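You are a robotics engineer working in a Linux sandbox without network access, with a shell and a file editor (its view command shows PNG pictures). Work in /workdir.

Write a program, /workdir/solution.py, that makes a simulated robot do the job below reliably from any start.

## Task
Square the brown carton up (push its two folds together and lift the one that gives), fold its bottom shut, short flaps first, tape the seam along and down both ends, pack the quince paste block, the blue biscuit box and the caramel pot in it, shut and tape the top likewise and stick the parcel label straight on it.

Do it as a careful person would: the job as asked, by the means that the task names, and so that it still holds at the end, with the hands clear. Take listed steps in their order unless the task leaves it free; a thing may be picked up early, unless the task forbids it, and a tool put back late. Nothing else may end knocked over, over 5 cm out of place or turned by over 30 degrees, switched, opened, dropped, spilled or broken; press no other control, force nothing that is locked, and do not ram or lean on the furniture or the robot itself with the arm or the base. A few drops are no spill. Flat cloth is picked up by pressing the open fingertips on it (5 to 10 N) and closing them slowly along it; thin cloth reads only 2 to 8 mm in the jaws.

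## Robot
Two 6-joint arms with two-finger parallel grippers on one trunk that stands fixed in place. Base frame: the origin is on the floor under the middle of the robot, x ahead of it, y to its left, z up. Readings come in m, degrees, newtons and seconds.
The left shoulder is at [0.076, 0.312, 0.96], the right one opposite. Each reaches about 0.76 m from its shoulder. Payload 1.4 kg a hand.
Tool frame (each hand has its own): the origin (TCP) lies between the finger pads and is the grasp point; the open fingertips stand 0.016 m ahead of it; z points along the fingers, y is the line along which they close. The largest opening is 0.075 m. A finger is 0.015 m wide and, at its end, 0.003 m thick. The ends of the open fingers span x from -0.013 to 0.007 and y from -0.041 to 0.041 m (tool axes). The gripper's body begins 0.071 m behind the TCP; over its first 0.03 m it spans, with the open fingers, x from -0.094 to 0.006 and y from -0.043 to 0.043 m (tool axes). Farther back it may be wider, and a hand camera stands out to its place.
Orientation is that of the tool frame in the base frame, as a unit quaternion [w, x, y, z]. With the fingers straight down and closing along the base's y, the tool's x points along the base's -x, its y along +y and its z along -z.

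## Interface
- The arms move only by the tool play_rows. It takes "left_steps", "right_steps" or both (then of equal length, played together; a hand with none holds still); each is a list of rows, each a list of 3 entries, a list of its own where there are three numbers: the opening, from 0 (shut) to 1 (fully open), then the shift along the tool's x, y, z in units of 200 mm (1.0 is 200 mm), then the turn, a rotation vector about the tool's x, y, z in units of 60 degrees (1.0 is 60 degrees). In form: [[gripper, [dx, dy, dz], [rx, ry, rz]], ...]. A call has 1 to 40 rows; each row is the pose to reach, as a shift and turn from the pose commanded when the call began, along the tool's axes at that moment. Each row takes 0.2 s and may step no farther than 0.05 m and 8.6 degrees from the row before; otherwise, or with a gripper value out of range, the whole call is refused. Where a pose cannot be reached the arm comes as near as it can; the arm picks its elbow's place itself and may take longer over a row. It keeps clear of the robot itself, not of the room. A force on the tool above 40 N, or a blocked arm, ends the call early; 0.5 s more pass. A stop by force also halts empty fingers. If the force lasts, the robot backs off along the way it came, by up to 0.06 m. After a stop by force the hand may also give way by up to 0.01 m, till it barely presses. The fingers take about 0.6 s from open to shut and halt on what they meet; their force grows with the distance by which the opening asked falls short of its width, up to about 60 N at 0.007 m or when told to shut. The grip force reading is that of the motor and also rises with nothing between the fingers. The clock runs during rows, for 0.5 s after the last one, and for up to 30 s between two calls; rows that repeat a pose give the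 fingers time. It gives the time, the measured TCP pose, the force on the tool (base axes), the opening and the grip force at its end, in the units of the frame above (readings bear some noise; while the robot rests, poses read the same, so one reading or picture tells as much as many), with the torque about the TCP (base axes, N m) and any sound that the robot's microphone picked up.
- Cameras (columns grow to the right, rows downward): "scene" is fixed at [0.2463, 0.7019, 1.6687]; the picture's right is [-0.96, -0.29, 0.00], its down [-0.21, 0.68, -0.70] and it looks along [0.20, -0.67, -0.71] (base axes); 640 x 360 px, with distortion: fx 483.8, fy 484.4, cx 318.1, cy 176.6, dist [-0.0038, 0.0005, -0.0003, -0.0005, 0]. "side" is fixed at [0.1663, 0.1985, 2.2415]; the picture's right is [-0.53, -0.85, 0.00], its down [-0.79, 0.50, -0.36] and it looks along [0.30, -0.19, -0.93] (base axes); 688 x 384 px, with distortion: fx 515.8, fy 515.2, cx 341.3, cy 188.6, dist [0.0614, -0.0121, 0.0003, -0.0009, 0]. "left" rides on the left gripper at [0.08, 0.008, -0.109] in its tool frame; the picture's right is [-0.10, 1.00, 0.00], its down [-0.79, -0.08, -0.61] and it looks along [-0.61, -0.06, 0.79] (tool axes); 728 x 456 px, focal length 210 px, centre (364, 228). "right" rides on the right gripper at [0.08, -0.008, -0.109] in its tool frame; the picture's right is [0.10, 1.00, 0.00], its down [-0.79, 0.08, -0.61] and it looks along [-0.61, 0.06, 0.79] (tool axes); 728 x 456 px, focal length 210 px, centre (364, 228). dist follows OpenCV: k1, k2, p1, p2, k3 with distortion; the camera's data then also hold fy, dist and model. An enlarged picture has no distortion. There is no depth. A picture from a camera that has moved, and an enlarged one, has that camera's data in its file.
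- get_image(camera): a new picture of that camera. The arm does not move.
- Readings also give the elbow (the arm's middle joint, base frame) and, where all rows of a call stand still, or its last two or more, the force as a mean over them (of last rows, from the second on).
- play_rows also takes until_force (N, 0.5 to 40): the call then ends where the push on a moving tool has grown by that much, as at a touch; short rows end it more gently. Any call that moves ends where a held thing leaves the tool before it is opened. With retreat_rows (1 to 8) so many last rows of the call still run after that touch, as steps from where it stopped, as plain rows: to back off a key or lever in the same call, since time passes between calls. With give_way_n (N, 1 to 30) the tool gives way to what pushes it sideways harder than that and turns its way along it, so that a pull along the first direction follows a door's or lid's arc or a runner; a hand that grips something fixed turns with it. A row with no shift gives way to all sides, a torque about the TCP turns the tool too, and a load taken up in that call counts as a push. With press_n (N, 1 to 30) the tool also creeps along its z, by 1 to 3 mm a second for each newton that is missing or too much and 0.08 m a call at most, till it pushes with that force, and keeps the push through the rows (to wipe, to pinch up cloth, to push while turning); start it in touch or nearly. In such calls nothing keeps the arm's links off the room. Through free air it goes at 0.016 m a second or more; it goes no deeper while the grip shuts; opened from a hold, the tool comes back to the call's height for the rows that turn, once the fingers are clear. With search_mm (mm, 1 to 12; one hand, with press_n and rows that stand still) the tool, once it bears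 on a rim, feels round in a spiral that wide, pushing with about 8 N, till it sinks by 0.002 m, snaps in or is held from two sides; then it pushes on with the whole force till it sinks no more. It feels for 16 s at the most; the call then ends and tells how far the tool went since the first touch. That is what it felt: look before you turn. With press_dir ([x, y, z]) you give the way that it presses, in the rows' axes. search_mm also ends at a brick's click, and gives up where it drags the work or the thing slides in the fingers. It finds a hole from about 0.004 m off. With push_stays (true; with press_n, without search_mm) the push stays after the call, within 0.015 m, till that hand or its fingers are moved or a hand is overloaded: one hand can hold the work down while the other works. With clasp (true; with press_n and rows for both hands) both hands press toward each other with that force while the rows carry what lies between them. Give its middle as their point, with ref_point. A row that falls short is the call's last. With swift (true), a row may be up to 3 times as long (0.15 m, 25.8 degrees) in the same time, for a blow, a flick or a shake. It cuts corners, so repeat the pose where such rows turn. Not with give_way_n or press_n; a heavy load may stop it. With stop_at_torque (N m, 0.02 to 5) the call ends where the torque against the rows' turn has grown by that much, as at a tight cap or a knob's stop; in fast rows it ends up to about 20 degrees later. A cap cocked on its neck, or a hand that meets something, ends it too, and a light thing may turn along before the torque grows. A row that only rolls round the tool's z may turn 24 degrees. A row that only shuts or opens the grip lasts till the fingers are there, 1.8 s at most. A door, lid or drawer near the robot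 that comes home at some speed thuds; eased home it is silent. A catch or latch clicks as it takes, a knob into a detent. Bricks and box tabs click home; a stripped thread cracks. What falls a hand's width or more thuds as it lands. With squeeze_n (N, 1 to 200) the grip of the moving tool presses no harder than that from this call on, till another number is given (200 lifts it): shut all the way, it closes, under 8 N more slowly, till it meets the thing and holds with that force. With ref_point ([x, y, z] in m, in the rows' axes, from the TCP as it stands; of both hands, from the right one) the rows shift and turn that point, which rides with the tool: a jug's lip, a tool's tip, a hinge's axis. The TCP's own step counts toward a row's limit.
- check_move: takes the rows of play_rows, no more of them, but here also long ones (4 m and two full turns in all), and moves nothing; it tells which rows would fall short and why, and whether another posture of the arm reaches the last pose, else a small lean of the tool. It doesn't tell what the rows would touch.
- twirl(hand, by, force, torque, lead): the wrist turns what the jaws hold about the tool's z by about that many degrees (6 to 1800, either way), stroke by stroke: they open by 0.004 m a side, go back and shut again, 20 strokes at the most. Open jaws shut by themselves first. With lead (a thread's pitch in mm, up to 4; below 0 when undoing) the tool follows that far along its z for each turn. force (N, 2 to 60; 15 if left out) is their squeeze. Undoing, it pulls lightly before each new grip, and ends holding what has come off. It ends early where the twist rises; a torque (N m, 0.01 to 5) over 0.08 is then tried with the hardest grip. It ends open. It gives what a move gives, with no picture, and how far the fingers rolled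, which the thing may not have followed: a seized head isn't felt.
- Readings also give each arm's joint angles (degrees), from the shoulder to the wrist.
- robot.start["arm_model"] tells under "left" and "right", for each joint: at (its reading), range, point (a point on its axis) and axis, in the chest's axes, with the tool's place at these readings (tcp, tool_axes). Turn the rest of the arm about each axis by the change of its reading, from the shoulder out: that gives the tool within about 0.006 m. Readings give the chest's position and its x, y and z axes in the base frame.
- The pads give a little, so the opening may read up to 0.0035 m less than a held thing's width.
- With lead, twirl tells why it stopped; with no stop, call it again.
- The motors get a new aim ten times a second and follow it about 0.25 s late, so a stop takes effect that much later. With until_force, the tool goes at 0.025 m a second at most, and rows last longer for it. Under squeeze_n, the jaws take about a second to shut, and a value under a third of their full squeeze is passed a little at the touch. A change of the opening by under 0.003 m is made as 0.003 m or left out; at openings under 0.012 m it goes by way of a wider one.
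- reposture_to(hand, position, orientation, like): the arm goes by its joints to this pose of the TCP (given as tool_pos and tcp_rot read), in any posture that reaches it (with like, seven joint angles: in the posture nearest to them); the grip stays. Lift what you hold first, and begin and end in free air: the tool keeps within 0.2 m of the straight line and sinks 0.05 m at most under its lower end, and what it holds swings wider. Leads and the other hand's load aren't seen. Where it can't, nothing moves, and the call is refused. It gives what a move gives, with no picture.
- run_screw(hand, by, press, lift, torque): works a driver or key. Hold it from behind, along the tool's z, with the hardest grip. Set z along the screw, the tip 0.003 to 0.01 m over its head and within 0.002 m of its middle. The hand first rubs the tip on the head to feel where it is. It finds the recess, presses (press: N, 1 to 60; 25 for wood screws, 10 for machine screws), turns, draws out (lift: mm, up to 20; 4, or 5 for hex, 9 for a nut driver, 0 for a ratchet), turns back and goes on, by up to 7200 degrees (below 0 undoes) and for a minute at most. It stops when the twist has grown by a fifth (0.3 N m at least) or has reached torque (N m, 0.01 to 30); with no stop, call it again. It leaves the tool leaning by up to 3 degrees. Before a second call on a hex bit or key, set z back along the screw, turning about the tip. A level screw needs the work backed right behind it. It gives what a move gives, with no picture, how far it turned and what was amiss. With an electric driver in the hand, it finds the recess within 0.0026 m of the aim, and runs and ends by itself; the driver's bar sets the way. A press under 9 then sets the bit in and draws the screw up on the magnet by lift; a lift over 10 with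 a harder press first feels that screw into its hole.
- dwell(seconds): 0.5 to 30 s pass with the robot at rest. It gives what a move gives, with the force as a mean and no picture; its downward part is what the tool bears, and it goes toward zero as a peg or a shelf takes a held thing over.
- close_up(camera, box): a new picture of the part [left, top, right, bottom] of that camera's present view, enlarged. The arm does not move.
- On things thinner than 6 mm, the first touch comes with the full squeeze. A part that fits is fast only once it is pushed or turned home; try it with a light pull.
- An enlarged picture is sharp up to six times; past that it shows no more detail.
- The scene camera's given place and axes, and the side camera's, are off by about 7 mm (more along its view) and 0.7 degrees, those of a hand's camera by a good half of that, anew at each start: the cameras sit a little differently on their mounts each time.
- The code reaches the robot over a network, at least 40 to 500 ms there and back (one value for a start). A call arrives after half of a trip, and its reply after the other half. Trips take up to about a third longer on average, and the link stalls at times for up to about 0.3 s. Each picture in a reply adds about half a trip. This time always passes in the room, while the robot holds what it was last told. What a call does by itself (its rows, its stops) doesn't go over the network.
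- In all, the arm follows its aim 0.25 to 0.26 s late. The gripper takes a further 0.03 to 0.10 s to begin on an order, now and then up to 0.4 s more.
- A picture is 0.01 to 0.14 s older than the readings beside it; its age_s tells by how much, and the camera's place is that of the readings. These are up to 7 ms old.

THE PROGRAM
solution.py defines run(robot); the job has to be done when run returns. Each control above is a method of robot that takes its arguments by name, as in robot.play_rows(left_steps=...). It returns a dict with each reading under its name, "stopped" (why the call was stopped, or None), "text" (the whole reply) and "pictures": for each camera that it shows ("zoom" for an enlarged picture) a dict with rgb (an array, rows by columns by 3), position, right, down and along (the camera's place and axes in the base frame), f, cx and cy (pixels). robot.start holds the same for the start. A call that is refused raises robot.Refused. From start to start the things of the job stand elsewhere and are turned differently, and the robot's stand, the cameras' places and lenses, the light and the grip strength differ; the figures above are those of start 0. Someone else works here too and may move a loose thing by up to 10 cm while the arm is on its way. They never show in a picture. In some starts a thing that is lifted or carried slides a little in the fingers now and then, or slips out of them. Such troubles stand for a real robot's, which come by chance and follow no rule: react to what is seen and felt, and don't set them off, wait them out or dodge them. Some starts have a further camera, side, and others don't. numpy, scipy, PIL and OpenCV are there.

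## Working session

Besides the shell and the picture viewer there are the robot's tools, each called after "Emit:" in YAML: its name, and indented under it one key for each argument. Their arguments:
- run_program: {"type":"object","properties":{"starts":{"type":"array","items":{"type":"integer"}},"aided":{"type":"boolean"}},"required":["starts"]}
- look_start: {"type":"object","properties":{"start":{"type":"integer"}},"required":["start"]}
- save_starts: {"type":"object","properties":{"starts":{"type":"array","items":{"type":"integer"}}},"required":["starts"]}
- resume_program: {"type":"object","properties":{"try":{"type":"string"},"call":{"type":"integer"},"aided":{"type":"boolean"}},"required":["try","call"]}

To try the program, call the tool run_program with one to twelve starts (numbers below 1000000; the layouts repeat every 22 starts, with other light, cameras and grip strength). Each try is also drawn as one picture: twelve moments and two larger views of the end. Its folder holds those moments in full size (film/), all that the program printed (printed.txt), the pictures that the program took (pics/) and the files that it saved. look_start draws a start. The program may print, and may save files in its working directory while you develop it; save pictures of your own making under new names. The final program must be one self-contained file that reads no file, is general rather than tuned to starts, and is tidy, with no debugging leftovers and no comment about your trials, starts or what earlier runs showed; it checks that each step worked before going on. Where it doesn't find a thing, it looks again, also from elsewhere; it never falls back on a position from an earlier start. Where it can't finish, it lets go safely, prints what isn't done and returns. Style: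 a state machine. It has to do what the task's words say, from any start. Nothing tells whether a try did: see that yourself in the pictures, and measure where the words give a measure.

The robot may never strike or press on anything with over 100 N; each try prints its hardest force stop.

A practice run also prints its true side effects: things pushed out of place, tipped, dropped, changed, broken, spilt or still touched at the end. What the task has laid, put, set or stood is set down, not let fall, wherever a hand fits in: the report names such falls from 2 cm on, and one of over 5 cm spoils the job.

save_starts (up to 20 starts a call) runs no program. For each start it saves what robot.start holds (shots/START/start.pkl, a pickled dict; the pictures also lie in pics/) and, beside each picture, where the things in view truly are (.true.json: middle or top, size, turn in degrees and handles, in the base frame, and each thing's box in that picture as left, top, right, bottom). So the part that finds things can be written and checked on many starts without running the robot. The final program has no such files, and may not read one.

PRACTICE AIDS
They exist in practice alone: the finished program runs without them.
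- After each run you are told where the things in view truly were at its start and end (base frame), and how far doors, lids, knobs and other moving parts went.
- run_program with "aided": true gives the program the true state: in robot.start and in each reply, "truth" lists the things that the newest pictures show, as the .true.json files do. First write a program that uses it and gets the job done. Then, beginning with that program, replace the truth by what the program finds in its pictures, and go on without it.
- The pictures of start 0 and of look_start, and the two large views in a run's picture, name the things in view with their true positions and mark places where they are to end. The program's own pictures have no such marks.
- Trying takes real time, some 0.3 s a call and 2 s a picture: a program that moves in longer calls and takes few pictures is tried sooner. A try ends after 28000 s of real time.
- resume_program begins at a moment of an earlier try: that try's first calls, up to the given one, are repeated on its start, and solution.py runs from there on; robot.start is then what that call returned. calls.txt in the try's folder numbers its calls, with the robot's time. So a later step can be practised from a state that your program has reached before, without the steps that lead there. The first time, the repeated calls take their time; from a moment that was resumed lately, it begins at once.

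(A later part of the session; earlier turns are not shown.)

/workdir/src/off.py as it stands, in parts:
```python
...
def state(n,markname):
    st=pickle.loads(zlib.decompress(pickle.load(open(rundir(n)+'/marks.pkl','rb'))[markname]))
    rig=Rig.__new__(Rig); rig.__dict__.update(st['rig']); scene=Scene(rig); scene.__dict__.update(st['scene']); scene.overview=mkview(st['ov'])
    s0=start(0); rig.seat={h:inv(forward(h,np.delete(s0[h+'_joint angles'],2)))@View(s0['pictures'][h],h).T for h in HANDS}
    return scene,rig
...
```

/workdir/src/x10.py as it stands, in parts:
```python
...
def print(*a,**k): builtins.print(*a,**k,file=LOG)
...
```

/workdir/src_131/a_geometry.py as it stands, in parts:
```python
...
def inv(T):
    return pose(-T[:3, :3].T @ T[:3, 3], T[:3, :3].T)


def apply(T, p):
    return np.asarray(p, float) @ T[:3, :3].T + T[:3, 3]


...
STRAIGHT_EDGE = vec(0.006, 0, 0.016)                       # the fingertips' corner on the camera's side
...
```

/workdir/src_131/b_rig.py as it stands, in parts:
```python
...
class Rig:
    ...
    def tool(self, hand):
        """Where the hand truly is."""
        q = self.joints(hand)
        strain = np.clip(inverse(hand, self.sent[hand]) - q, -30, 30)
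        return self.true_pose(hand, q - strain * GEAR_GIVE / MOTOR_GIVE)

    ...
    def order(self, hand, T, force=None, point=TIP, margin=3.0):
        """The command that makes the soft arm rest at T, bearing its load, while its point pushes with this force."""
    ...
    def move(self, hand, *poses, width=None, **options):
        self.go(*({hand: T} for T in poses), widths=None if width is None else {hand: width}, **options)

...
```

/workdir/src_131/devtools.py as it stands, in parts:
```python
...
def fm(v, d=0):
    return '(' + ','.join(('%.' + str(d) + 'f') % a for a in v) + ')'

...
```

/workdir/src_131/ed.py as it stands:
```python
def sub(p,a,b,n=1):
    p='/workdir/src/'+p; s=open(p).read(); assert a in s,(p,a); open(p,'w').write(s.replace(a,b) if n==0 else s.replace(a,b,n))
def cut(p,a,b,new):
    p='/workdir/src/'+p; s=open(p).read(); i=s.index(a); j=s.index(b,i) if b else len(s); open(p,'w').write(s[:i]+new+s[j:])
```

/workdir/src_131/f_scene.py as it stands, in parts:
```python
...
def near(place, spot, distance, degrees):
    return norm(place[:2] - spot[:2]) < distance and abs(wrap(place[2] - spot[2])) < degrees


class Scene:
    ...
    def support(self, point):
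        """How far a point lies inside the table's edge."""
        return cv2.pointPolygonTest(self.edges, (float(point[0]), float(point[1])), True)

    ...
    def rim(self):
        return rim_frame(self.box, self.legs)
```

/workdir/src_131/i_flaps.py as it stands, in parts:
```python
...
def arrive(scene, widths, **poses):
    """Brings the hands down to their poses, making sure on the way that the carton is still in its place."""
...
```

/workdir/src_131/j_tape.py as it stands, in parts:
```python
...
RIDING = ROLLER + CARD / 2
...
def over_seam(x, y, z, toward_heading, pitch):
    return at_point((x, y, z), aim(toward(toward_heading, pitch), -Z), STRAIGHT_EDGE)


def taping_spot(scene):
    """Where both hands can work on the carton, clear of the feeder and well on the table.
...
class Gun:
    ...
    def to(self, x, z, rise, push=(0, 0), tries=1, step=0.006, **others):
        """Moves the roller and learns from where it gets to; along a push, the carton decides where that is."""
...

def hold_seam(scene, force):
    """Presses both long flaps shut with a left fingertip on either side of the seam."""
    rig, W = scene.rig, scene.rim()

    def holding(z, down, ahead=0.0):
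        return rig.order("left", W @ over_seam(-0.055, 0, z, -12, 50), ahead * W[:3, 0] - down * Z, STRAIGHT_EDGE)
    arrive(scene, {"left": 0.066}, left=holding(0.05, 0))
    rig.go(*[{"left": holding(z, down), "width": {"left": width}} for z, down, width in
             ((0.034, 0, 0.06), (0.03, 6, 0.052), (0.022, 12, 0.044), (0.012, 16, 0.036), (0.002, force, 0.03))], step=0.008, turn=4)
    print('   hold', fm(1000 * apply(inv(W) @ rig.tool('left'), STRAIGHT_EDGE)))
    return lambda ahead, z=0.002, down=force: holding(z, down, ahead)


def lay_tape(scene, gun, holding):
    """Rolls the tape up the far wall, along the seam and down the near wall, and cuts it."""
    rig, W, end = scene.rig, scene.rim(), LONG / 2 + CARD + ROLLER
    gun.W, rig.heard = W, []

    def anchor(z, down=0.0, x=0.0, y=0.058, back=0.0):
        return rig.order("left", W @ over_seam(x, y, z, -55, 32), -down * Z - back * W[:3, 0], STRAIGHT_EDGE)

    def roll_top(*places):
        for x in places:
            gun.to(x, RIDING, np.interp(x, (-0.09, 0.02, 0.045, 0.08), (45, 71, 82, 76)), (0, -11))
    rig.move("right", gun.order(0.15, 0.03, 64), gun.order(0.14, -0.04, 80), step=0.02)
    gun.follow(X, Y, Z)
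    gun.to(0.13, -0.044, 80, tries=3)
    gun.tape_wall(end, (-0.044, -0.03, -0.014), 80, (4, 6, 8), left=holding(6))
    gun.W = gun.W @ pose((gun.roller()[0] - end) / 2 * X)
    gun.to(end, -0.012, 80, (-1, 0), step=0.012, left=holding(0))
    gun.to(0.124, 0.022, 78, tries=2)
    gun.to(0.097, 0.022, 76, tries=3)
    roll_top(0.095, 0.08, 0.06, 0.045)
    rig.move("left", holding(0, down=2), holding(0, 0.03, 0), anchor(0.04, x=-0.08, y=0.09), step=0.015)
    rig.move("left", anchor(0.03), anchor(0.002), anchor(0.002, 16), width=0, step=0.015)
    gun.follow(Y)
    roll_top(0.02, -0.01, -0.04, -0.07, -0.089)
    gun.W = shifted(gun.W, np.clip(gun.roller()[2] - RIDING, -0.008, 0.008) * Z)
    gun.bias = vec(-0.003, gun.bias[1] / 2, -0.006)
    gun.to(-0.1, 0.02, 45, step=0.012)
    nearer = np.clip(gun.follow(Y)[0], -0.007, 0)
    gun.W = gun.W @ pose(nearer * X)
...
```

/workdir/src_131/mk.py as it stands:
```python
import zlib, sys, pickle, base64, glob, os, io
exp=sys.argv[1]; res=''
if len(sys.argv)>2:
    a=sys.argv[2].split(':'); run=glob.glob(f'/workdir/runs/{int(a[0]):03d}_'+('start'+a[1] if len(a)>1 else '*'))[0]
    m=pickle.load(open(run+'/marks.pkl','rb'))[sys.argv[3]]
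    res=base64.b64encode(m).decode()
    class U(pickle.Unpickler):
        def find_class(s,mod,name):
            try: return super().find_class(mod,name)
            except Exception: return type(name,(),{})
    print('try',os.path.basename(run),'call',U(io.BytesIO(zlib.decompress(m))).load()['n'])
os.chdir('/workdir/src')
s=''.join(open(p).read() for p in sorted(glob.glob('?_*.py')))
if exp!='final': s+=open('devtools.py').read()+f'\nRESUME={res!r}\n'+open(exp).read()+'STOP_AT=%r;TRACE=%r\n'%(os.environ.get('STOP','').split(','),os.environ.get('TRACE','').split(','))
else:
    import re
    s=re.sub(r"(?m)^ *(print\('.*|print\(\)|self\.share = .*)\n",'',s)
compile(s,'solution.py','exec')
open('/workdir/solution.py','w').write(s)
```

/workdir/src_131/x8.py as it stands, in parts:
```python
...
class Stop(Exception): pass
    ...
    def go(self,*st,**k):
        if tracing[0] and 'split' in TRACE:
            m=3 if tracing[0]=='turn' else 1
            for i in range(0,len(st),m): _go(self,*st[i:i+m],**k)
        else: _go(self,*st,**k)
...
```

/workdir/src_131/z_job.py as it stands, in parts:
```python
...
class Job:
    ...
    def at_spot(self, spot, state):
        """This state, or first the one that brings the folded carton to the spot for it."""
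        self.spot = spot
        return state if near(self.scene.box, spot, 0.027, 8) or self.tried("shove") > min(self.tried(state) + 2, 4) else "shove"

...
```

```bash
cd /workdir/runs/137_start162; cat log.txt | cut -c1-250
```

```text
   box (443,-272,-26,90,49,87,50,87) e (3,-6,0,-0,2,-1,1,-4)  a0.86
   (wide search 1)
MARK tape266 t468
support 0.052305524485328374 -0.001965631383778442
   confirm (-2,4,-0) 0.81 (-3,4,-0) 0.80
above (443.0,-272.1,-25.5,90.2,48.9,86.8,50.2,86.7) tilt0.0 inW (-56,1,45) roll-3 true (-51,-3,46) o66 (0,-1,0)
0.034 0 (441.5,-273.7,-24.2,90.2,49.2,86.9,51.9,86.8) tilt0.0 inW (-53,0,44) roll-3 true (-47,-0,44) o61 (3,-6,2)
0.03 6 (436.6,-273.9,-24.4,90.1,70.2,88.4,70.8,88.3) tilt1.6 inW (-58,-0,26) roll-3 true (-48,1,25) o52 (0,1,4)
0.022 12 (427.7,-273.0,-24.5,90.0,85.7,89.7,90.0,89.7) tilt4.7 inW (-66,-3,11) roll-3 true (-47,2,9) o46 (0,-2,11)
0.012 16 (431.1,-274.4,-24.6,90.0,88.8,90.0,90.3,90.0) tilt3.4 inW (-61,-0,11) roll-2 true (-46,4,9) o36 (0,-0,17)
0.002 17 (441.0,-275.4,-24.5,90.1,90.3,90.0,90.3,90.0) tilt0.0 inW (-53,3,9) roll-1 true (-48,4,9) o30 (1,-2,18)
0.002 20 (441.0,-275.4,-24.5,90.1,90.3,90.0,90.3,90.0) tilt0.0 inW (-54,2,9) roll-1 true (-49,3,10) o30 (-0,0,20)
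0.002 23 (440.8,-275.4,-24.5,90.1,90.3,90.0,90.3,90.0) tilt0.1 inW (-54,4,8) roll-1 true (-48,5,8) o30 (-0,-1,23)
ahead (441.0,-274.6,-24.5,90.1,90.3,90.0,90.3,90.0) tilt0.1 inW (-27,13,9) roll-1 true (-22,13,9) o30 (-2,4,21)
back (441.0,-274.4,-24.5,90.1,90.3,90.0,90.3,90.0) tilt0.1 inW (-50,6,10) roll-1 true (-44,6,10) o30 (0,1,23)
above (442.0,-273.5,-24.5,90.2,52.2,87.0,52.2,87.0) tilt0.0 inW (-56,2,46) roll-3 true (-51,0,46) o66 (-0,1,0)
0.034 0 (441.5,-274.2,-24.2,90.1,52.4,87.1,53.6,87.0) tilt0.0 inW (-54,-1,42) roll-3 true (-48,-1,42) o60 (3,-5,2)
0.03 6 (438.6,-274.2,-24.6,90.1,72.5,88.5,71.9,88.5) tilt0.8 inW (-58,1,24) roll-2 true (-50,2,23) o51 (0,-0,5)
0.022 12 (432.7,-273.4,-24.6,90.0,87.3,89.7,90.0,89.7) tilt3.0 inW (-63,0,12) roll-2 true (-49,3,10) o45 (0,-1,11)
0.012 16 (434.3,-273.9,-24.7,90.1,89.3,90.0,90.3,90.0) tilt2.3 inW (-60,2,10) roll-1 true (-48,4,9) o39 (-1,4,16)
0.002 17 (441.0,-274.4,-24.6,90.1,90.3,90.0,90.3,90.0) tilt0.0 inW (-54,0,10) roll-1 true (-49,-0,11) o39 (-2,2,18)
0.002 20 (441.0,-274.4,-24.6,90.1,90.3,90.0,90.3,90.0) tilt0.0 inW (-55,2,8) roll-1 true (-49,2,8) o39 (-1,2,21)
0.002 23 (441.0,-274.4,-24.6,90.1,90.3,90.0,90.3,90.0) tilt0.0 inW (-54,3,9) roll-1 true (-48,3,10) o39 (-0,-0,22)
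ahead (441.0,-274.4,-24.6,90.1,90.3,90.0,90.3,90.0) tilt0.0 inW (-26,17,9) roll-1 true (-20,17,9) o39 (1,0,20)
back (441.0,-274.4,-24.6,90.1,90.3,90.0,90.3,90.0) tilt0.0 inW (-50,5,9) roll-1 true (-44,5,9) o39 (-1,1,23)
above (441.3,-274.0,-24.9,90.2,52.2,87.0,52.1,87.0) tilt0.1 inW (-57,1,48) roll-3 true (-51,-0,48) o67 (-2,3,-0)
0.034 0 (440.3,-275.2,-24.2,90.2,52.2,87.1,53.5,87.0) tilt0.1 inW (-53,-2,40) roll-3 true (-47,-1,40) o60 (-3,7,0)
0.03 6 (433.7,-274.8,-24.2,90.1,70.1,88.4,71.2,88.4) tilt2.2 inW (-59,-4,26) roll-3 true (-47,-0,24) o52 (-0,0,4)
0.022 12 (424.5,-274.7,-24.4,89.9,85.9,89.8,90.1,89.8) tilt5.3 inW (-66,-6,10) roll-2 true (-45,2,7) o45 (-3,4,10)
0.012 16 (427.2,-275.3,-24.2,90.0,88.2,90.0,90.3,90.0) tilt4.3 inW (-62,-5,11) roll-2 true (-44,2,9) o40 (-1,1,16)
0.002 17 (440.2,-275.7,-24.3,90.1,90.3,90.0,90.3,90.0) tilt0.1 inW (-56,-3,9) roll-1 true (-50,-1,9) o39 (0,0,18)
0.002 20 (440.2,-275.7,-24.3,90.1,90.3,90.0,90.3,90.0) tilt0.1 inW (-54,-4,9) roll-1 true (-48,-2,10) o39 (-1,-0,21)
0.002 23 (439.8,-275.7,-24.2,90.1,90.3,90.0,90.3,90.0) tilt0.1 inW (-55,-3,7) roll-1 true (-49,-1,8) o39 (-1,3,22)
ahead (440.2,-275.7,-24.3,90.1,90.3,90.0,90.3,90.0) tilt0.1 inW (-25,13,9) roll-1 true (-19,14,9) o40 (-2,3,20)
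back (440.2,-275.7,-24.3,90.1,90.3,90.0,90.3,90.0) tilt0.1 inW (-50,1,10) roll-1 true (-44,2,10) o39 (-0,2,23)
above (440.3,-275.4,-24.2,90.2,52.2,87.0,52.2,87.0) tilt0.1 inW (-58,-4,44) roll-3 true (-52,-2,44) o66 (-1,3,-2)
```

```bash
cd /workdir/src; cat > /tmp/h2.py <<'E'
exec(open('/workdir/src/off.py').read())
seen=set()
for run,m,n in pickle.load(open('/tmp/holds.pkl','rb')):
    scene,rig=state(run,m); W=scene.rim(); k=(int(run[4:])%22,scene.legs)
    if k in seen and '162' not in run: continue
    seen.add(k)
    def holding(z, down, ahead=0.0, y=0):
        return apply(inv(W)@rig.order("left", W @ over_seam(-0.055, y, z, -12, 50), ahead * W[:3, 0] - down * Z, STRAIGHT_EDGE),STRAIGHT_EDGE)
    sp=taping_spot(scene)
    print(run,k[0],int(scene.legs),fm(scene.box[:3]*(1000,1000,1)),'spot',fm(sp*(1000,1000,1)),'sup %.0f %.0f'%(1000*scene.support(scene.box),1000*scene.support(apply(W,(-0.06,0,0)))),fm(1000*holding(.002,23)),fm(1000*(holding(.002,23,6)-holding(.002,23))))
E
python3 /tmp/h2.py; grep -n "MOST_BEND *=\|MOTOR_GIVE *=\|GEAR_GIVE *=" a_geometry.py; grep -n "def gun_at" -B12 -A6 c_models.py; cat i_flaps.py | sed -n '/^def carry_by_flap/,$p'
```

```text
130:128 18 1 (435,-190,-12) spot (432,-182,-10) sup 139 80 (-147,78,-129) (40,-1,5)
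130:128 18 0 (481,-211,-14) spot (484,-213,-14) sup 185 127 (-168,86,-143) (43,-1,6)
130:134 2 1 (456,-188,-12) spot (453,-182,-10) sup 151 92 (-145,77,-130) (40,-1,4)
130:134 2 0 (495,-228,-15) spot (508,-228,-16) sup 189 131 (-167,87,-149) (42,1,6)
130:136 4 1 (455,-238,-20) spot (453,-233,-18) sup 111 55 (-160,71,-147) (41,1,4)
130:136 4 0 (487,-207,-14) spot (492,-211,-14) sup 143 85 (-170,85,-140) (43,-2,6)
130:137 5 1 (440,-187,-11) spot (438,-181,-10) sup 144 85 (-149,77,-134) (41,-0,4)
130:137 5 0 (490,-178,-8) spot (492,-180,-10) sup 193 134 (-164,90,-140) (43,-1,6)
130:138 6 1 (450,-187,-12) spot (448,-179,-10) sup 147 89 (-148,76,-132) (40,-0,4)
130:138 6 0 (499,-173,-9) spot (502,-178,-10) sup 196 136 (-163,88,-137) (43,-2,6)
130:139 7 1 (423,-259,-21) spot (414,-254,-22) sup 119 63 (-158,77,-150) (40,2,4)
130:139 7 0 (469,-232,-17) spot (464,-233,-18) sup 165 108 (-168,83,-145) (43,-0,6)
130:140 8 1 (445,-274,-25) spot (446,-275,-24) sup 53 -1 (-175,76,-165) (37,5,2)
130:140 8 0 (493,-223,-15) spot (493,-226,-16) sup 101 43 (-171,86,-151) (43,0,6)
130:141 9 1 (452,-272,-25) spot (451,-275,-24) sup 63 9 (-174,74,-162) (38,4,3)
130:141 9 0 (494,-221,-15) spot (497,-225,-16) sup 105 47 (-169,82,-146) (43,-0,6)
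130:142 10 1 (453,-187,-10) spot (450,-181,-10) sup 197 138 (-145,78,-130) (40,-1,5)
130:142 10 0 (506,-177,-9) spot (504,-180,-10) sup 250 191 (-163,89,-136) (43,-2,7)
130:143 11 1 (435,-200,-12) spot (433,-195,-12) sup 130 72 (-143,78,-129) (40,-1,5)
130:143 11 0 (487,-178,-9) spot (483,-180,-10) sup 182 123 (-161,90,-131) (42,-3,7)
130:144 12 1 (442,-199,-14) spot (442,-193,-12) sup 190 131 (-149,77,-129) (40,-1,5)
130:144 12 0 (482,-255,-20) spot (486,-257,-20) sup 230 173 (-180,85,-157) (43,1,6)
130:145 13 1 (436,-183,-11) spot (432,-179,-10) sup 136 77 (-148,77,-132) (40,-1,5)
130:145 13 0 (483,-178,-10) spot (486,-178,-10) sup 183 124 (-166,87,-139) (43,-2,7)
132:146 14 1 (441,-187,-12) spot (438,-179,-10) sup 149 90 (-145,79,-126) (40,-1,5)
132:146 14 0 (490,-177,-10) spot (492,-178,-10) sup 198 139 (-161,90,-130) (42,-3,7)
132:147 15 1 (450,-243,-19) spot (450,-238,-18) sup 102 45 (-158,74,-147) (41,2,4)
132:147 15 0 (489,-177,-9) spot (491,-184,-10) sup 141 82 (-160,90,-131) (42,-3,7)
132:148 16 1 (449,-226,-19) spot (453,-221,-16) sup 106 49 (-153,70,-138) (41,1,4)
132:148 16 0 (490,-175,-9) spot (496,-180,-10) sup 148 89 (-161,89,-130) (42,-3,7)
132:149 17 1 (434,-183,-11) spot (434,-177,-10) sup 139 80 (-145,78,-127) (40,-1,5)
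132:149 17 0 (482,-170,-10) spot (488,-176,-10) sup 187 128 (-163,89,-131) (42,-3,7)
132:151 19 1 (421,-195,-14) spot (417,-190,-12) sup 171 113 (-143,78,-124) (40,-2,5)
132:151 19 0 (471,-187,-12) spot (471,-190,-12) sup 222 163 (-160,90,-128) (42,-3,7)
132:152 20 1 (439,-186,-11) spot (436,-181,-10) sup 195 136 (-145,77,-128) (40,-1,5)
132:152 20 0 (489,-176,-9) spot (490,-179,-10) sup 245 185 (-162,89,-133) (42,-2,7)
132:153 21 1 (440,-182,-11) spot (434,-179,-10) sup 136 77 (-143,78,-125) (40,-1,5)
132:153 21 0 (487,-175,-9) spot (488,-178,-10) sup 183 124 (-159,89,-130) (42,-3,6)
132:154 0 1 (458,-223,-17) spot (450,-219,-16) sup 115 58 (-159,71,-147) (41,1,4)
132:154 0 0 (493,-176,-10) spot (493,-178,-10) sup 150 91 (-167,86,-139) (43,-2,7)
132:155 1 1 (450,-186,-11) spot (446,-179,-10) sup 202 144 (-144,77,-127) (40,-1,5)
132:155 1 0 (496,-177,-9) spot (500,-178,-10) sup 248 189 (-159,89,-132) (42,-2,6)
132:157 3 1 (448,-251,-20) spot (445,-246,-20) sup 105 49 (-163,75,-152) (41,2,4)
132:157 3 0 (481,-179,-10) spot (484,-178,-10) sup 138 78 (-163,89,-131) (43,-3,7)
134:162 8 1 (451,-276,-25) spot (449,-280,-24) sup 57 3 (-175,75,-165) (36,6,1)
125:MOTOR_GIVE = np.degrees(1 / vec(80, 80, 80, 10, 10, 10))   # degrees for a newton metre, seen in the readings
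126:GEAR_GIVE = vec(0.05, 0.05, 0.05, 0.5, 0.5, 0.5)           # the same behind the readings
127:MOST_BEND = 38                                             # a hand that is held farther off its command counts as blocked
111-
112-
113-# The gun's own frame lies in the middle of the roller: x from the handle to the roller, y toward the blade.
114-
115-ROLLER = 0.012
116-GUN_ON_TABLE = pose((0.1415, -0.0505, 0.029))
117-GUN_GRIP = pose((-0.2, 0.0335, 0), aim(rot(Y, -28) @ -Z, -X))
118-HANDLE_END = np.array([vec(-0.274, 0.0325, 0) + np.multiply(corner, vec(0.0185, 0.006, 0.013) + 0.0054 * unit(way))
119-                       for corner in itertools.product((-1, 1), repeat=3) for way in itertools.product((0, 1), repeat=3) if any(way)])
120-ROLL_RIM = np.array([(-0.109 - 0.055 * cosd(a), 0.058 + 0.055 * sind(a), -0.0215) for a in np.linspace(25, 50, 9)])
121-
122-
123:def gun_at(x, z, rise):
124-    """The gun upright over the seam, in the rim frame; its handle rises from the way to the near end."""
125-    handle = sind(rise) * Z - cosd(rise) * X
126-    return pose((x, 0, z), np.column_stack([-handle, cross(Y, handle), -Y]))
127-
128-
129-# ---- clearances
def carry_by_flap(scene, spot, G):
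    """Slides and turns the carton to a spot with the grip G on the upright long flap on its left, and keeps hold of that."""
    rig, W, goal = scene.rig, scene.rim(), rim_frame(spot, scene.legs)
    before = rig.eased("right", W @ G @ pose(-0.075 * Z))
    rig.travel({"right": 0.04}, right=[rig.eased("right", shifted(before, 0.05 * Z)), before])
    scene.confirm_carton(["right"])
    rig.move("right", W @ G, step=0.015)
    rig.settle(right=W @ G)
    rig.jaws(40, right=0)
    if rig.opening("right") < 0.001:
        raise Trouble("the flap is not in the jaws")
    rig.move("right", *[T @ G for T in slide_way(scene, spot)], step=0.02, turn=6, carrying=True)
    rig.settle(right=goal @ G)
    scene.box = vec(*spot, *scene.box[3:])


def fold_second_long_flap(scene):
    """Leans the flap that the right hand holds, hands it over to the left fingers and presses it shut."""
    rig, W = scene.rig, scene.rim()

    def pressing(a, force=0.0, lean=-10.0, up=0.0):
        return rig.order("left", shifted(W @ on_left_flap(a, lean), up * Z), -force * Z, HOOKING_TIP)
    rig.move("right", *[rig.order("right", W @ flap_pinch(a), -min(8, 4 + a / 8) * Z) for a in np.linspace(scene.box[6], 42, 6)], step=0.01, turn=4)
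    slid = apply(rig.tool("right") @ inv(flap_pinch(0)), on_flap(Y, 0, 0.05)) - apply(W, on_flap(Y, 41, 0.05))
    print('slid', fm(1000 * slid))
    W = shifted(W, (slid @ W[:3, 1]) * W[:3, 1])
    over = pressing(41, up=slid[2] + 0.016)
    rig.travel({"left": 0.036}, left=[rig.eased("left", shifted(over, 0.06 * Z - 0.03 * W[:3, 0] + 0.03 * W[:3, 1])), over])
    rig.settle(left=over)
    rig.move("left", pressing(41, 2), pressing(45, 10), step=0.008)
    rig.move("right", W @ flap_pinch(42), step=0.01)
    rig.jaws(right=0.014)
    rig.move("right", *[rig.eased("right", W @ shifted(flap_pinch(41), d)) for d in (vec(-0.025, -0.004, 0.008), vec(-0.06, -0.015, 0.025), vec(-0.06, -0.05, 0.07))], step=0.012)
    rig.move("left", pressing(52, 10, -2), pressing(63, 9, 8), pressing(76, 9, 5), pressing(90, 13, 0), step=0.008, turn=4)
    rig.wait(3)
    rig.move("left", pressing(85, 0, 0), pressing(55, 0, 0), pressing(45, 0, 0, 0.06), step=0.012)
    scene.box[4:] = FOLDED
```

```bash
cd /workdir/src; PYTHONPATH=. python3 - <<'E'
from ed import *
cut('j_tape.py','def hold_seam(scene, force):','def lay_tape(','''def hold_seam(scene, force):
    """Presses both long flaps shut with a left fingertip on either side of the seam, well inside the table's edge.

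    Returns the commands for holding on at other places along the seam."""
    rig, W, aside = scene.rig, scene.rim(), 0.0
    first = np.clip(0.022 - scene.support(scene.box), -0.055, -0.022)

    def holding(x, z=0.002, down=force):
        return rig.order("left", W @ over_seam(x, aside, z, -12, 50), -down * Z, STRAIGHT_EDGE)
    arrive(scene, {"left": 0.066}, left=holding(first, 0.05, 0))
    rig.go(*[{"left": holding(first, z, down), "width": {"left": width}} for z, down, width in
             ((0.034, 0, 0.06), (0.03, 6, 0.052), (0.022, 12, 0.044), (0.012, 16, 0.04), (0.002, force, 0.036))], step=0.008, turn=4)
    print('   hold', fm(1000 * apply(inv(W) @ rig.tool('left'), STRAIGHT_EDGE)))
    aside = -np.clip(apply(inv(W) @ rig.tool("left"), STRAIGHT_EDGE)[1] + 0.002, -0.008, 0.008)
    return holding


''')
sub('j_tape.py','''    def roll_top(*places):
        for x in places:
            gun.to(x, RIDING, np.interp(x, (-0.09, 0.02, 0.045, 0.08), (45, 71, 82, 76)), (0, -11))''','''    def roll_top(*places, **others):
        for x in places:
            gun.to(x, RIDING, np.interp(x, (-0.09, 0.02, 0.045, 0.08), (45, 71, 82, 76)), (0, -11), **others)''')
sub('j_tape.py','''left=holding(6))
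''','''left=holding(-0.022))
    print(' L', fm(1000 * apply(inv(W) @ rig.tool('left'), STRAIGHT_EDGE)), end='')
''')
sub('j_tape.py','step=0.012, left=holding(0))','step=0.012)')
sub('j_tape.py','''    roll_top(0.095, 0.08, 0.06, 0.045)
    rig.move("left", holding(0, down=2), holding(0, 0.03, 0),''','''    roll_top(0.095)
    roll_top(0.08, 0.06, 0.045, left=holding(-0.055))
    print(' L', fm(1000 * apply(inv(W) @ rig.tool('left'), STRAIGHT_EDGE)), end='')
    rig.move("left", holding(-0.055, down=2), holding(-0.055, 0.03, 0),''')
sub('z_job.py','''        self.spot = spot
        return state if near(self.scene.box, spot, 0.027, 8) or self.tried''','''        self.spot, box, support = spot, self.scene.box, self.scene.support
        there = near(box, spot, 0.027, 8) and support(box) > min(0.06, support(spot) - 0.012)
        return state if there or self.tried''')
E
sed -n '/^def hold_seam/,/^def tape_seam/p' j_tape.py | head -50; sed -n '/^def shove/,/^def [a-z_]*(/p' ?_*.py | head -50; STOP=turn TRACE=INSPECT,tape python3 mk.py x8.py 134:162 tape255
```

```text
def hold_seam(scene, force):
    """Presses both long flaps shut with a left fingertip on either side of the seam, well inside the table's edge.

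    Returns the commands for holding on at other places along the seam."""
    rig, W, aside = scene.rig, scene.rim(), 0.0
    first = np.clip(0.022 - scene.support(scene.box), -0.055, -0.022)

    def holding(x, z=0.002, down=force):
        return rig.order("left", W @ over_seam(x, aside, z, -12, 50), -down * Z, STRAIGHT_EDGE)
    arrive(scene, {"left": 0.066}, left=holding(first, 0.05, 0))
    rig.go(*[{"left": holding(first, z, down), "width": {"left": width}} for z, down, width in
             ((0.034, 0, 0.06), (0.03, 6, 0.052), (0.022, 12, 0.044), (0.012, 16, 0.04), (0.002, force, 0.036))], step=0.008, turn=4)
    print('   hold', fm(1000 * apply(inv(W) @ rig.tool('left'), STRAIGHT_EDGE)))
    aside = -np.clip(apply(inv(W) @ rig.tool("left"), STRAIGHT_EDGE)[1] + 0.002, -0.008, 0.008)
    return holding


def lay_tape(scene, gun, holding):
    """Rolls the tape up the far wall, along the seam and down the near wall, and cuts it."""
    rig, W, end = scene.rig, scene.rim(), LONG / 2 + CARD + ROLLER
    gun.W, rig.heard = W, []

    def anchor(z, down=0.0, x=0.0, y=0.058, back=0.0):
        return rig.order("left", W @ over_seam(x, y, z, -55, 32), -down * Z - back * W[:3, 0], STRAIGHT_EDGE)

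    def roll_top(*places, **others):
        for x in places:
            gun.to(x, RIDING, np.interp(x, (-0.09, 0.02, 0.045, 0.08), (45, 71, 82, 76)), (0, -11), **others)
    rig.move("right", gun.order(0.15, 0.03, 64), gun.order(0.14, -0.04, 80), step=0.02)
    gun.follow(X, Y, Z)
    gun.to(0.13, -0.044, 80, tries=3)
    gun.tape_wall(end, (-0.044, -0.03, -0.014), 80, (4, 6, 8), left=holding(-0.022))
    print(' L', fm(1000 * apply(inv(W) @ rig.tool('left'), STRAIGHT_EDGE)), end='')
    gun.W = gun.W @ pose((gun.roller()[0] - end) / 2 * X)
    gun.to(end, -0.012, 80, (-1, 0), step=0.012)
    gun.to(0.124, 0.022, 78, tries=2)
    gun.to(0.097, 0.022, 76, tries=3)
    roll_top(0.095)
    roll_top(0.08, 0.06, 0.045, left=holding(-0.055))
    print(' L', fm(1000 * apply(inv(W) @ rig.tool('left'), STRAIGHT_EDGE)), end='')
    rig.move("left", holding(-0.055, down=2), holding(-0.055, 0.03, 0), anchor(0.04, x=-0.08, y=0.09), step=0.015)
    rig.move("left", anchor(0.03), anchor(0.002), anchor(0.002, 16), width=0, step=0.015)
    gun.follow(Y)
    roll_top(0.02, -0.01, -0.04, -0.07, -0.089)
    gun.W = shifted(gun.W, np.clip(gun.roller()[2] - RIDING, -0.008, 0.008) * Z)
    gun.bias = vec(-0.003, gun.bias[1] / 2, -0.006)
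    gun.to(-0.1, 0.02, 45, step=0.012)
    nearer = np.clip(gun.follow(Y)[0], -0.007, 0)
    gun.W = gun.W @ pose(nearer * X)
    gun.to(-0.129, 0.018, 45)
def shove(scene, spot):
    """Slides the folded carton toward a spot, either along its seam or across it, between both hands."""
    rig, W, here, clasp = scene.rig, scene.rim(), scene.box[:3], clasping(scene.rig, 0.075)
    turn = wrap(spot[2] - here[2], 180)
    ways = np.column_stack([toward(here[2]), toward(here[2] + 90 + turn / 2)])
    along, across = np.linalg.solve(ways[:2], (spot - here)[:2])
    lengthwise = abs(along) > min(0.05, max(abs(across), abs(turn) / 300))
    if lengthwise and not scene.legs:
        push_end(scene, along)
        return
    change = ways[:, 0] * along if lengthwise else ways[:, 1] * across + turn * Z
    holds = [pose((x, 0, -0.06 if scene.legs else -0.022)) for x in (0, 0.015, 0.03)]
    hold = next((F for F in holds if not cramped(rig, clasp(W @ F, 90, 50, 0, 0.02))), holds[-1])
    way = [rim_frame(here + s * change, scene.legs) @ hold for s in np.linspace(0, 1, 9)]
    arrive(scene, {h: 0.075 for h in HANDS}, **clasp(way[0], 90, 50, 0, 0.02))
    rig.go(clasp(way[0], 90, 50, 0), *[clasp(F, 90, 50, 6) for F in way], clasp(way[-1], 90, 50, 0), clasp(way[-1], 90, 50, 0, 0.02), step=0.01)
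    rig.go(clasp(shifted(way[-1], 0.13 * Z), 90, 50, 0, 0.03))
    scene.box[:3] += change


def shift_open_carton(scene, spot):
try 134_start162 call 255
```

Emit:
resume_program:
  try: "133_start162"
  call: 271
  aided: true

```text
start 162: the program ran to its end; ended at 662 s after 169 calls; force stops 0; side effects: none; picture: runs/138_start162/film.png
truly, at the start (base frame, m): brown carton middle [0.541, -0.153, 0.742], turned -90.0 degrees; quince paste block middle [0.768, 0.151, 0.758], turned 88.0 degrees; brown carton inside top [0.496, -0.153, 0.813], turned -90.0 degrees; blue biscuit box middle [0.496, 0.056, 0.761], turned -56.0 degrees; caramel pot middle [0.485, 0.167, 0.764], turned -101.0 degrees; parcel label middle [0.756, -0.034, 0.815], turned -100.0 degrees; brown carton left bottom flap middle [0.458, -0.118, 0.748], turned to 0.0 degrees (shut 90.0, open 0.0); brown carton front bottom flap middle [0.454, -0.153, 0.742], turned to 0.0 degrees (shut 90.0, open 0.0); brown carton back bottom flap middle [0.455, -0.293, 0.751], turned to 0.0 degrees (shut 90.0, open 0.0); brown carton left wall middle [0.541, -0.118, 0.748], turned to 2.0 degrees (shut 90.0, open 0.0); brown carton back wall middle [0.541, -0.293, 0.751], turned to 178.0 degrees (shut 90.0, open 0.0); brown carton left top flap middle [0.623, -0.117, 0.748], turned to 0.0 degrees (shut 90.0, open 0.0); brown carton front top flap middle [0.627, -0.152, 0.742], turned to 0.0 degrees (shut 90.0, open 0.0)
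truly, at the end (base frame, m): brown carton middle [0.5, -0.076, 0.861], turned 171.0 degrees; quince paste block middle [0.509, 0.246, 0.758], turned -180.0 degrees; brown carton inside top [0.49, -0.147, 0.906], turned 171.0 degrees; blue biscuit box middle [0.59, 0.338, 0.761], turned -60.0 degrees; caramel pot middle [0.433, 0.337, 0.764], turned 4.0 degrees; parcel label middle [0.756, -0.034, 0.815], turned -100.0 degrees; brown carton right bottom flap middle [0.419, -0.136, 0.908], turned to 90.0 degrees (shut 90.0, open 0.0); brown carton back bottom flap middle [0.484, -0.183, 0.912], turned to 90.2 degrees (shut 90.0, open 0.0); brown carton back wall middle [0.479, -0.218, 0.861], turned to 90.1 degrees (shut 90.0, open 0.0); brown carton right wall middle [0.384, -0.131, 0.861], turned to 89.9 degrees (shut 90.0, open 0.0); brown carton front bottom flap middle [0.495, -0.111, 0.912], turned to 90.3 degrees (shut 90.0, open 0.0); brown carton left bottom flap middle [0.56, -0.158, 0.908], turned to 90.0 degrees (shut 90.0, open 0.0); brown carton back top flap middle [0.479, -0.218, 0.775], turned to -0.1 degrees (shut 90.0, open 0.0); brown carton right top flap middle [0.384, -0.131, 0.779], turned to -0.0 degrees (shut 90.0, open 0.0); brown carton left wall middle [0.595, -0.163, 0.861], turned to 89.9 degrees (shut 90.0, open 0.0)
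truly, parts that move: brown carton left bottom flap turns from 90 (shut) to 0 (open) degrees: 0 at the start, 0 to 90 on the way, 90 at the end; brown carton front bottom flap turns from 90 (shut) to 0 (open) degrees: 0 at the start, 0 to 90.4 on the way, 90.3 at the end; brown carton back bottom flap turns from 90 (shut) to 0 (open) degrees: 0 at the start, 0 to 90.3 on the way, 90.2 at the end; brown carton left wall turns from 90 (shut) to 0 (open) degrees: 2 at the start, 2 to 89.9 on the way, 89.9 at the end; brown carton back wall turns from 90 (shut) to 0 (open) degrees: 178 at the start, 90.1 to 178 on the way, 90.1 at the end; brown carton left top flap turns from 90 (shut) to 0 (open) degrees: 0 at the start, 0 to 0 on the way, 0 at the end; brown carton front top flap turns from 90 (shut) to 0 (open) degrees: 0 at the start, 0 to 2.2 on the way, 1.3 at the end; brown carton right bottom flap turns from 90 (shut) to 0 (open) degrees: 86.7 at the start, 86.7 to 90 on the way, 90 at the end
smooth run 2 2
```

```bash
cd /workdir/runs/138_start162; cat log.txt | cut -c1-170 | sed -n '12,50p'; tail -7 log.txt | cut -c1-200
```

```text
  @285 (443,-272,-26,90,49,87,50,87) tilt0 l(-328,436,140)o36 r(297,-149,35)o22 (0,0,0)
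 slid (5.0,0.0,15.3) 9 -17.3 a7 [[65.  4.]] R(476,-77,94)T(472,-77,103,-122,-93,78)
  @289 (443,-272,-26,90,49,87,50,87) tilt0 l(-328,436,140)o36 r(23,-130,206)o22 (1,-0,-0)
 slid (4.2,0.3,14.4) 9 -17.5 a7 [[65.  2.]] R(124,-150,32)T(121,-152,36,49,1,-1)
  @293 (443,-272,-26,90,49,87,50,87) tilt0 l(-26,-2,110)o66 r(22,-130,206)o22 (-3,6,-2)
   confirm (-3,3,0) 0.86 (-3,3,0) 0.86
  @297 (443,-272,-26,90,49,87,50,87) tilt0 l(-25,-2,50)o66 r(22,-130,206)o22 (2,-4,1)
  @299 (443,-272,-26,90,49,87,50,87) tilt0 l(-27,-4,46)o66 r(22,-130,206)o22 (5,-7,1)
  @301 (443,-272,-26,90,49,87,50,87) tilt0 l(-27,-3,46)o66 r(22,-130,206)o22 (-1,2,-1)
  @303 (443,-272,-26,90,49,87,50,87) tilt0 l(-25,-2,53)o66 r(22,-130,206)o22 (2,-4,0)
  @305 (443,-272,-26,90,90,90,90,90) tilt0 l(-24,0,10)o36 r(23,-130,206)o22 (-2,2,22)
   hold (-28,4,10)
  @307 (443,-272,-26,90,90,90,90,90) tilt0 l(-23,1,10)o36 r(142,21,165)o22 (-0,0,21)
 slid (4.2,0.1,14.5) 9 -16.3 a6 [[67.  3.]] box (-0,-1,1) [[69.  4.]] R(141,0,-39)T(141,1,-32,79,0,-1)
  @311 (443,-272,-26,90,90,90,90,90) tilt0 l(-23,1,10)o36 r(134,20,156)o22 (-0,1,21)
 130,-44(129,0,-49)0  @313 (443,-272,-26,90,90,90,90,90) tilt0 l(-23,1,10)o36 r(133,19,159)o22 (-0,1,21)
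 130,-44(129,-1,-46)0  @315 (443,-272,-26,90,90,90,90,90) tilt0 l(-15,-3,10)o36 r(123,22,163)o22 (-1,1,21)
 120,-44(119,3,-41)1  @317 (443,-272,-26,90,90,90,90,90) tilt0 l(-15,-3,11)o36 r(123,20,165)o22 (-1,1,22)
 120,-44(119,2,-39)1  @319 (443,-272,-26,90,90,90,90,90) tilt0 l(-15,-3,11)o36 r(123,19,163)o22 (-1,1,21)
 120,-44(119,0,-41)1  @321 (443,-272,-26,90,90,90,90,90) tilt0 l(-15,-3,11)o36 r(123,16,174)o22 (-1,2,20)
 120,-30(119,-2,-31)1  @323 (443,-272,-26,90,90,90,90,90) tilt0 l(-14,-3,9)o36 r(124,16,190)o22 (-0,1,21)
 120,-14(119,-2,-15)2  @325 (443,-272,-26,90,90,90,90,90) tilt0 l(-14,-3,9)o36 r(124,20,161)o22 (-1,1,21)
 120,-44(120,3,-44)3  @327 (442,-272,-26,90,90,90,90,90) tilt0 l(-14,-3,9)o36 r(124,19,174)o22 (-1,1,21)
 120,-30(119,2,-30)4  @329 (439,-272,-26,90,90,90,90,90) tilt1 l(-9,-0,10)o36 r(125,19,191)o22 (0,-2,22)
 120,-14(116,0,-13)5 L (-17,2,11)  @331 (443,-272,-26,90,90,90,90,90) tilt0 l(-13,-3,10)o36 r(122,16,190)o22 (0,1,22)
 120,-12(120,-2,-15)5  @333 (443,-272,-26,90,90,90,90,90) tilt0 l(-13,-3,10)o36 r(117,17,232)o22 (0,0,20)
 124,22(126,-1,28)5  @335 (443,-272,-26,90,90,90,90,90) tilt0 l(-13,-3,10)o36 r(117,18,222)o22 (-0,1,20)
 124,22(123,0,17)5  @337 (443,-272,-26,90,90,90,90,90) tilt0 l(-13,-3,10)o36 r(85,16,225)o22 (1,0,22)
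 97,22(98,-2,21)5  @339 (443,-272,-26,90,90,90,90,90) tilt0 l(-13,-3,10)o36 r(83,14,212)o22 (-1,0,22)
 95,14(93,-10,9)5  @341 (443,-271,-26,90,90,90,90,90) tilt0 l(-44,-6,9)o36 r(75,16,212)o22 (-0,2,22)
 80,14(93,-8,9)6  @343 (443,-271,-26,90,90,90,90,90) tilt0 l(-45,-7,9)o36 r(63,23,212)o22 (0,2,22)
 60,14(78,-1,9)7  @345 (443,-271,-26,90,90,90,90,90) tilt0 l(-45,-7,9)o36 r(44,26,212)o22 (-1,1,22)
 45,14(52,2,9)8 L (-51,-2,9)  @347 (443,-271,-26,90,90,90,90,90) tilt0 l(-74,85,39)o36 r(44,26,213)o22 (4,-4,1)
  @349 (443,-271,-26,90,90,90,90,90) tilt0 l(5,51,8)o0 r(43,26,213)o22 (1,-2,17)
 slid (4.6,-0.3,13.9) 9 -18.1 a7 [[67.  2.]] box (2,5,1) [[30.  5.]] R(52,-1,9)T(51,-3,14,76,0,1)
  @353 (443,-271,-26,90,90,90,90,90) tilt0 l(5,51,9)o0 r(-30,30,210)o22 (0,-0,16)
 20,14(5,3,9)10  @355 (443,-271,-26,90,90,90,90,90) tilt0 l(5,51,9)o0 r(-75,28,205)o22 (-0,-0,18)
 -10,14(-18,2,9)12  @357 (443,-271,-26,90,90,90,90,90) tilt0 l(5,51,9)o0 r(-124,26,197)o22 (0,-0,16)
 -40,14(-45,0,10)13  @359 (443,-271,-26,90,90,90,90,90) tilt0 l(5,51,9)o0 r(-173,26,184)o22 (1,0,17)
  @405 (443,-272,-25,90,90,90,90,90) tilt0 l(-45,135,57)o0 r(292,-153,-14)o55 (2,-1,-0)
   taped (1.0,1.0,1.0,1.0,1.0,1.0,1.0,1.0,1.0,1.0,1.0,1.0)
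   box (443,-272,-26,90,90,90,90,90) e (2,-6,0,-1,2,-1,-7,0)  a0.87
MARK shove411 t641
   confirm (-3,1,1) 0.74 (-3,1,1) 0.74
   box (490,-147,-9,90,90,90,90,90) e (1,-4,-0,-0,3,1,-6,0)  a0.94
MARK turn424 t662
```

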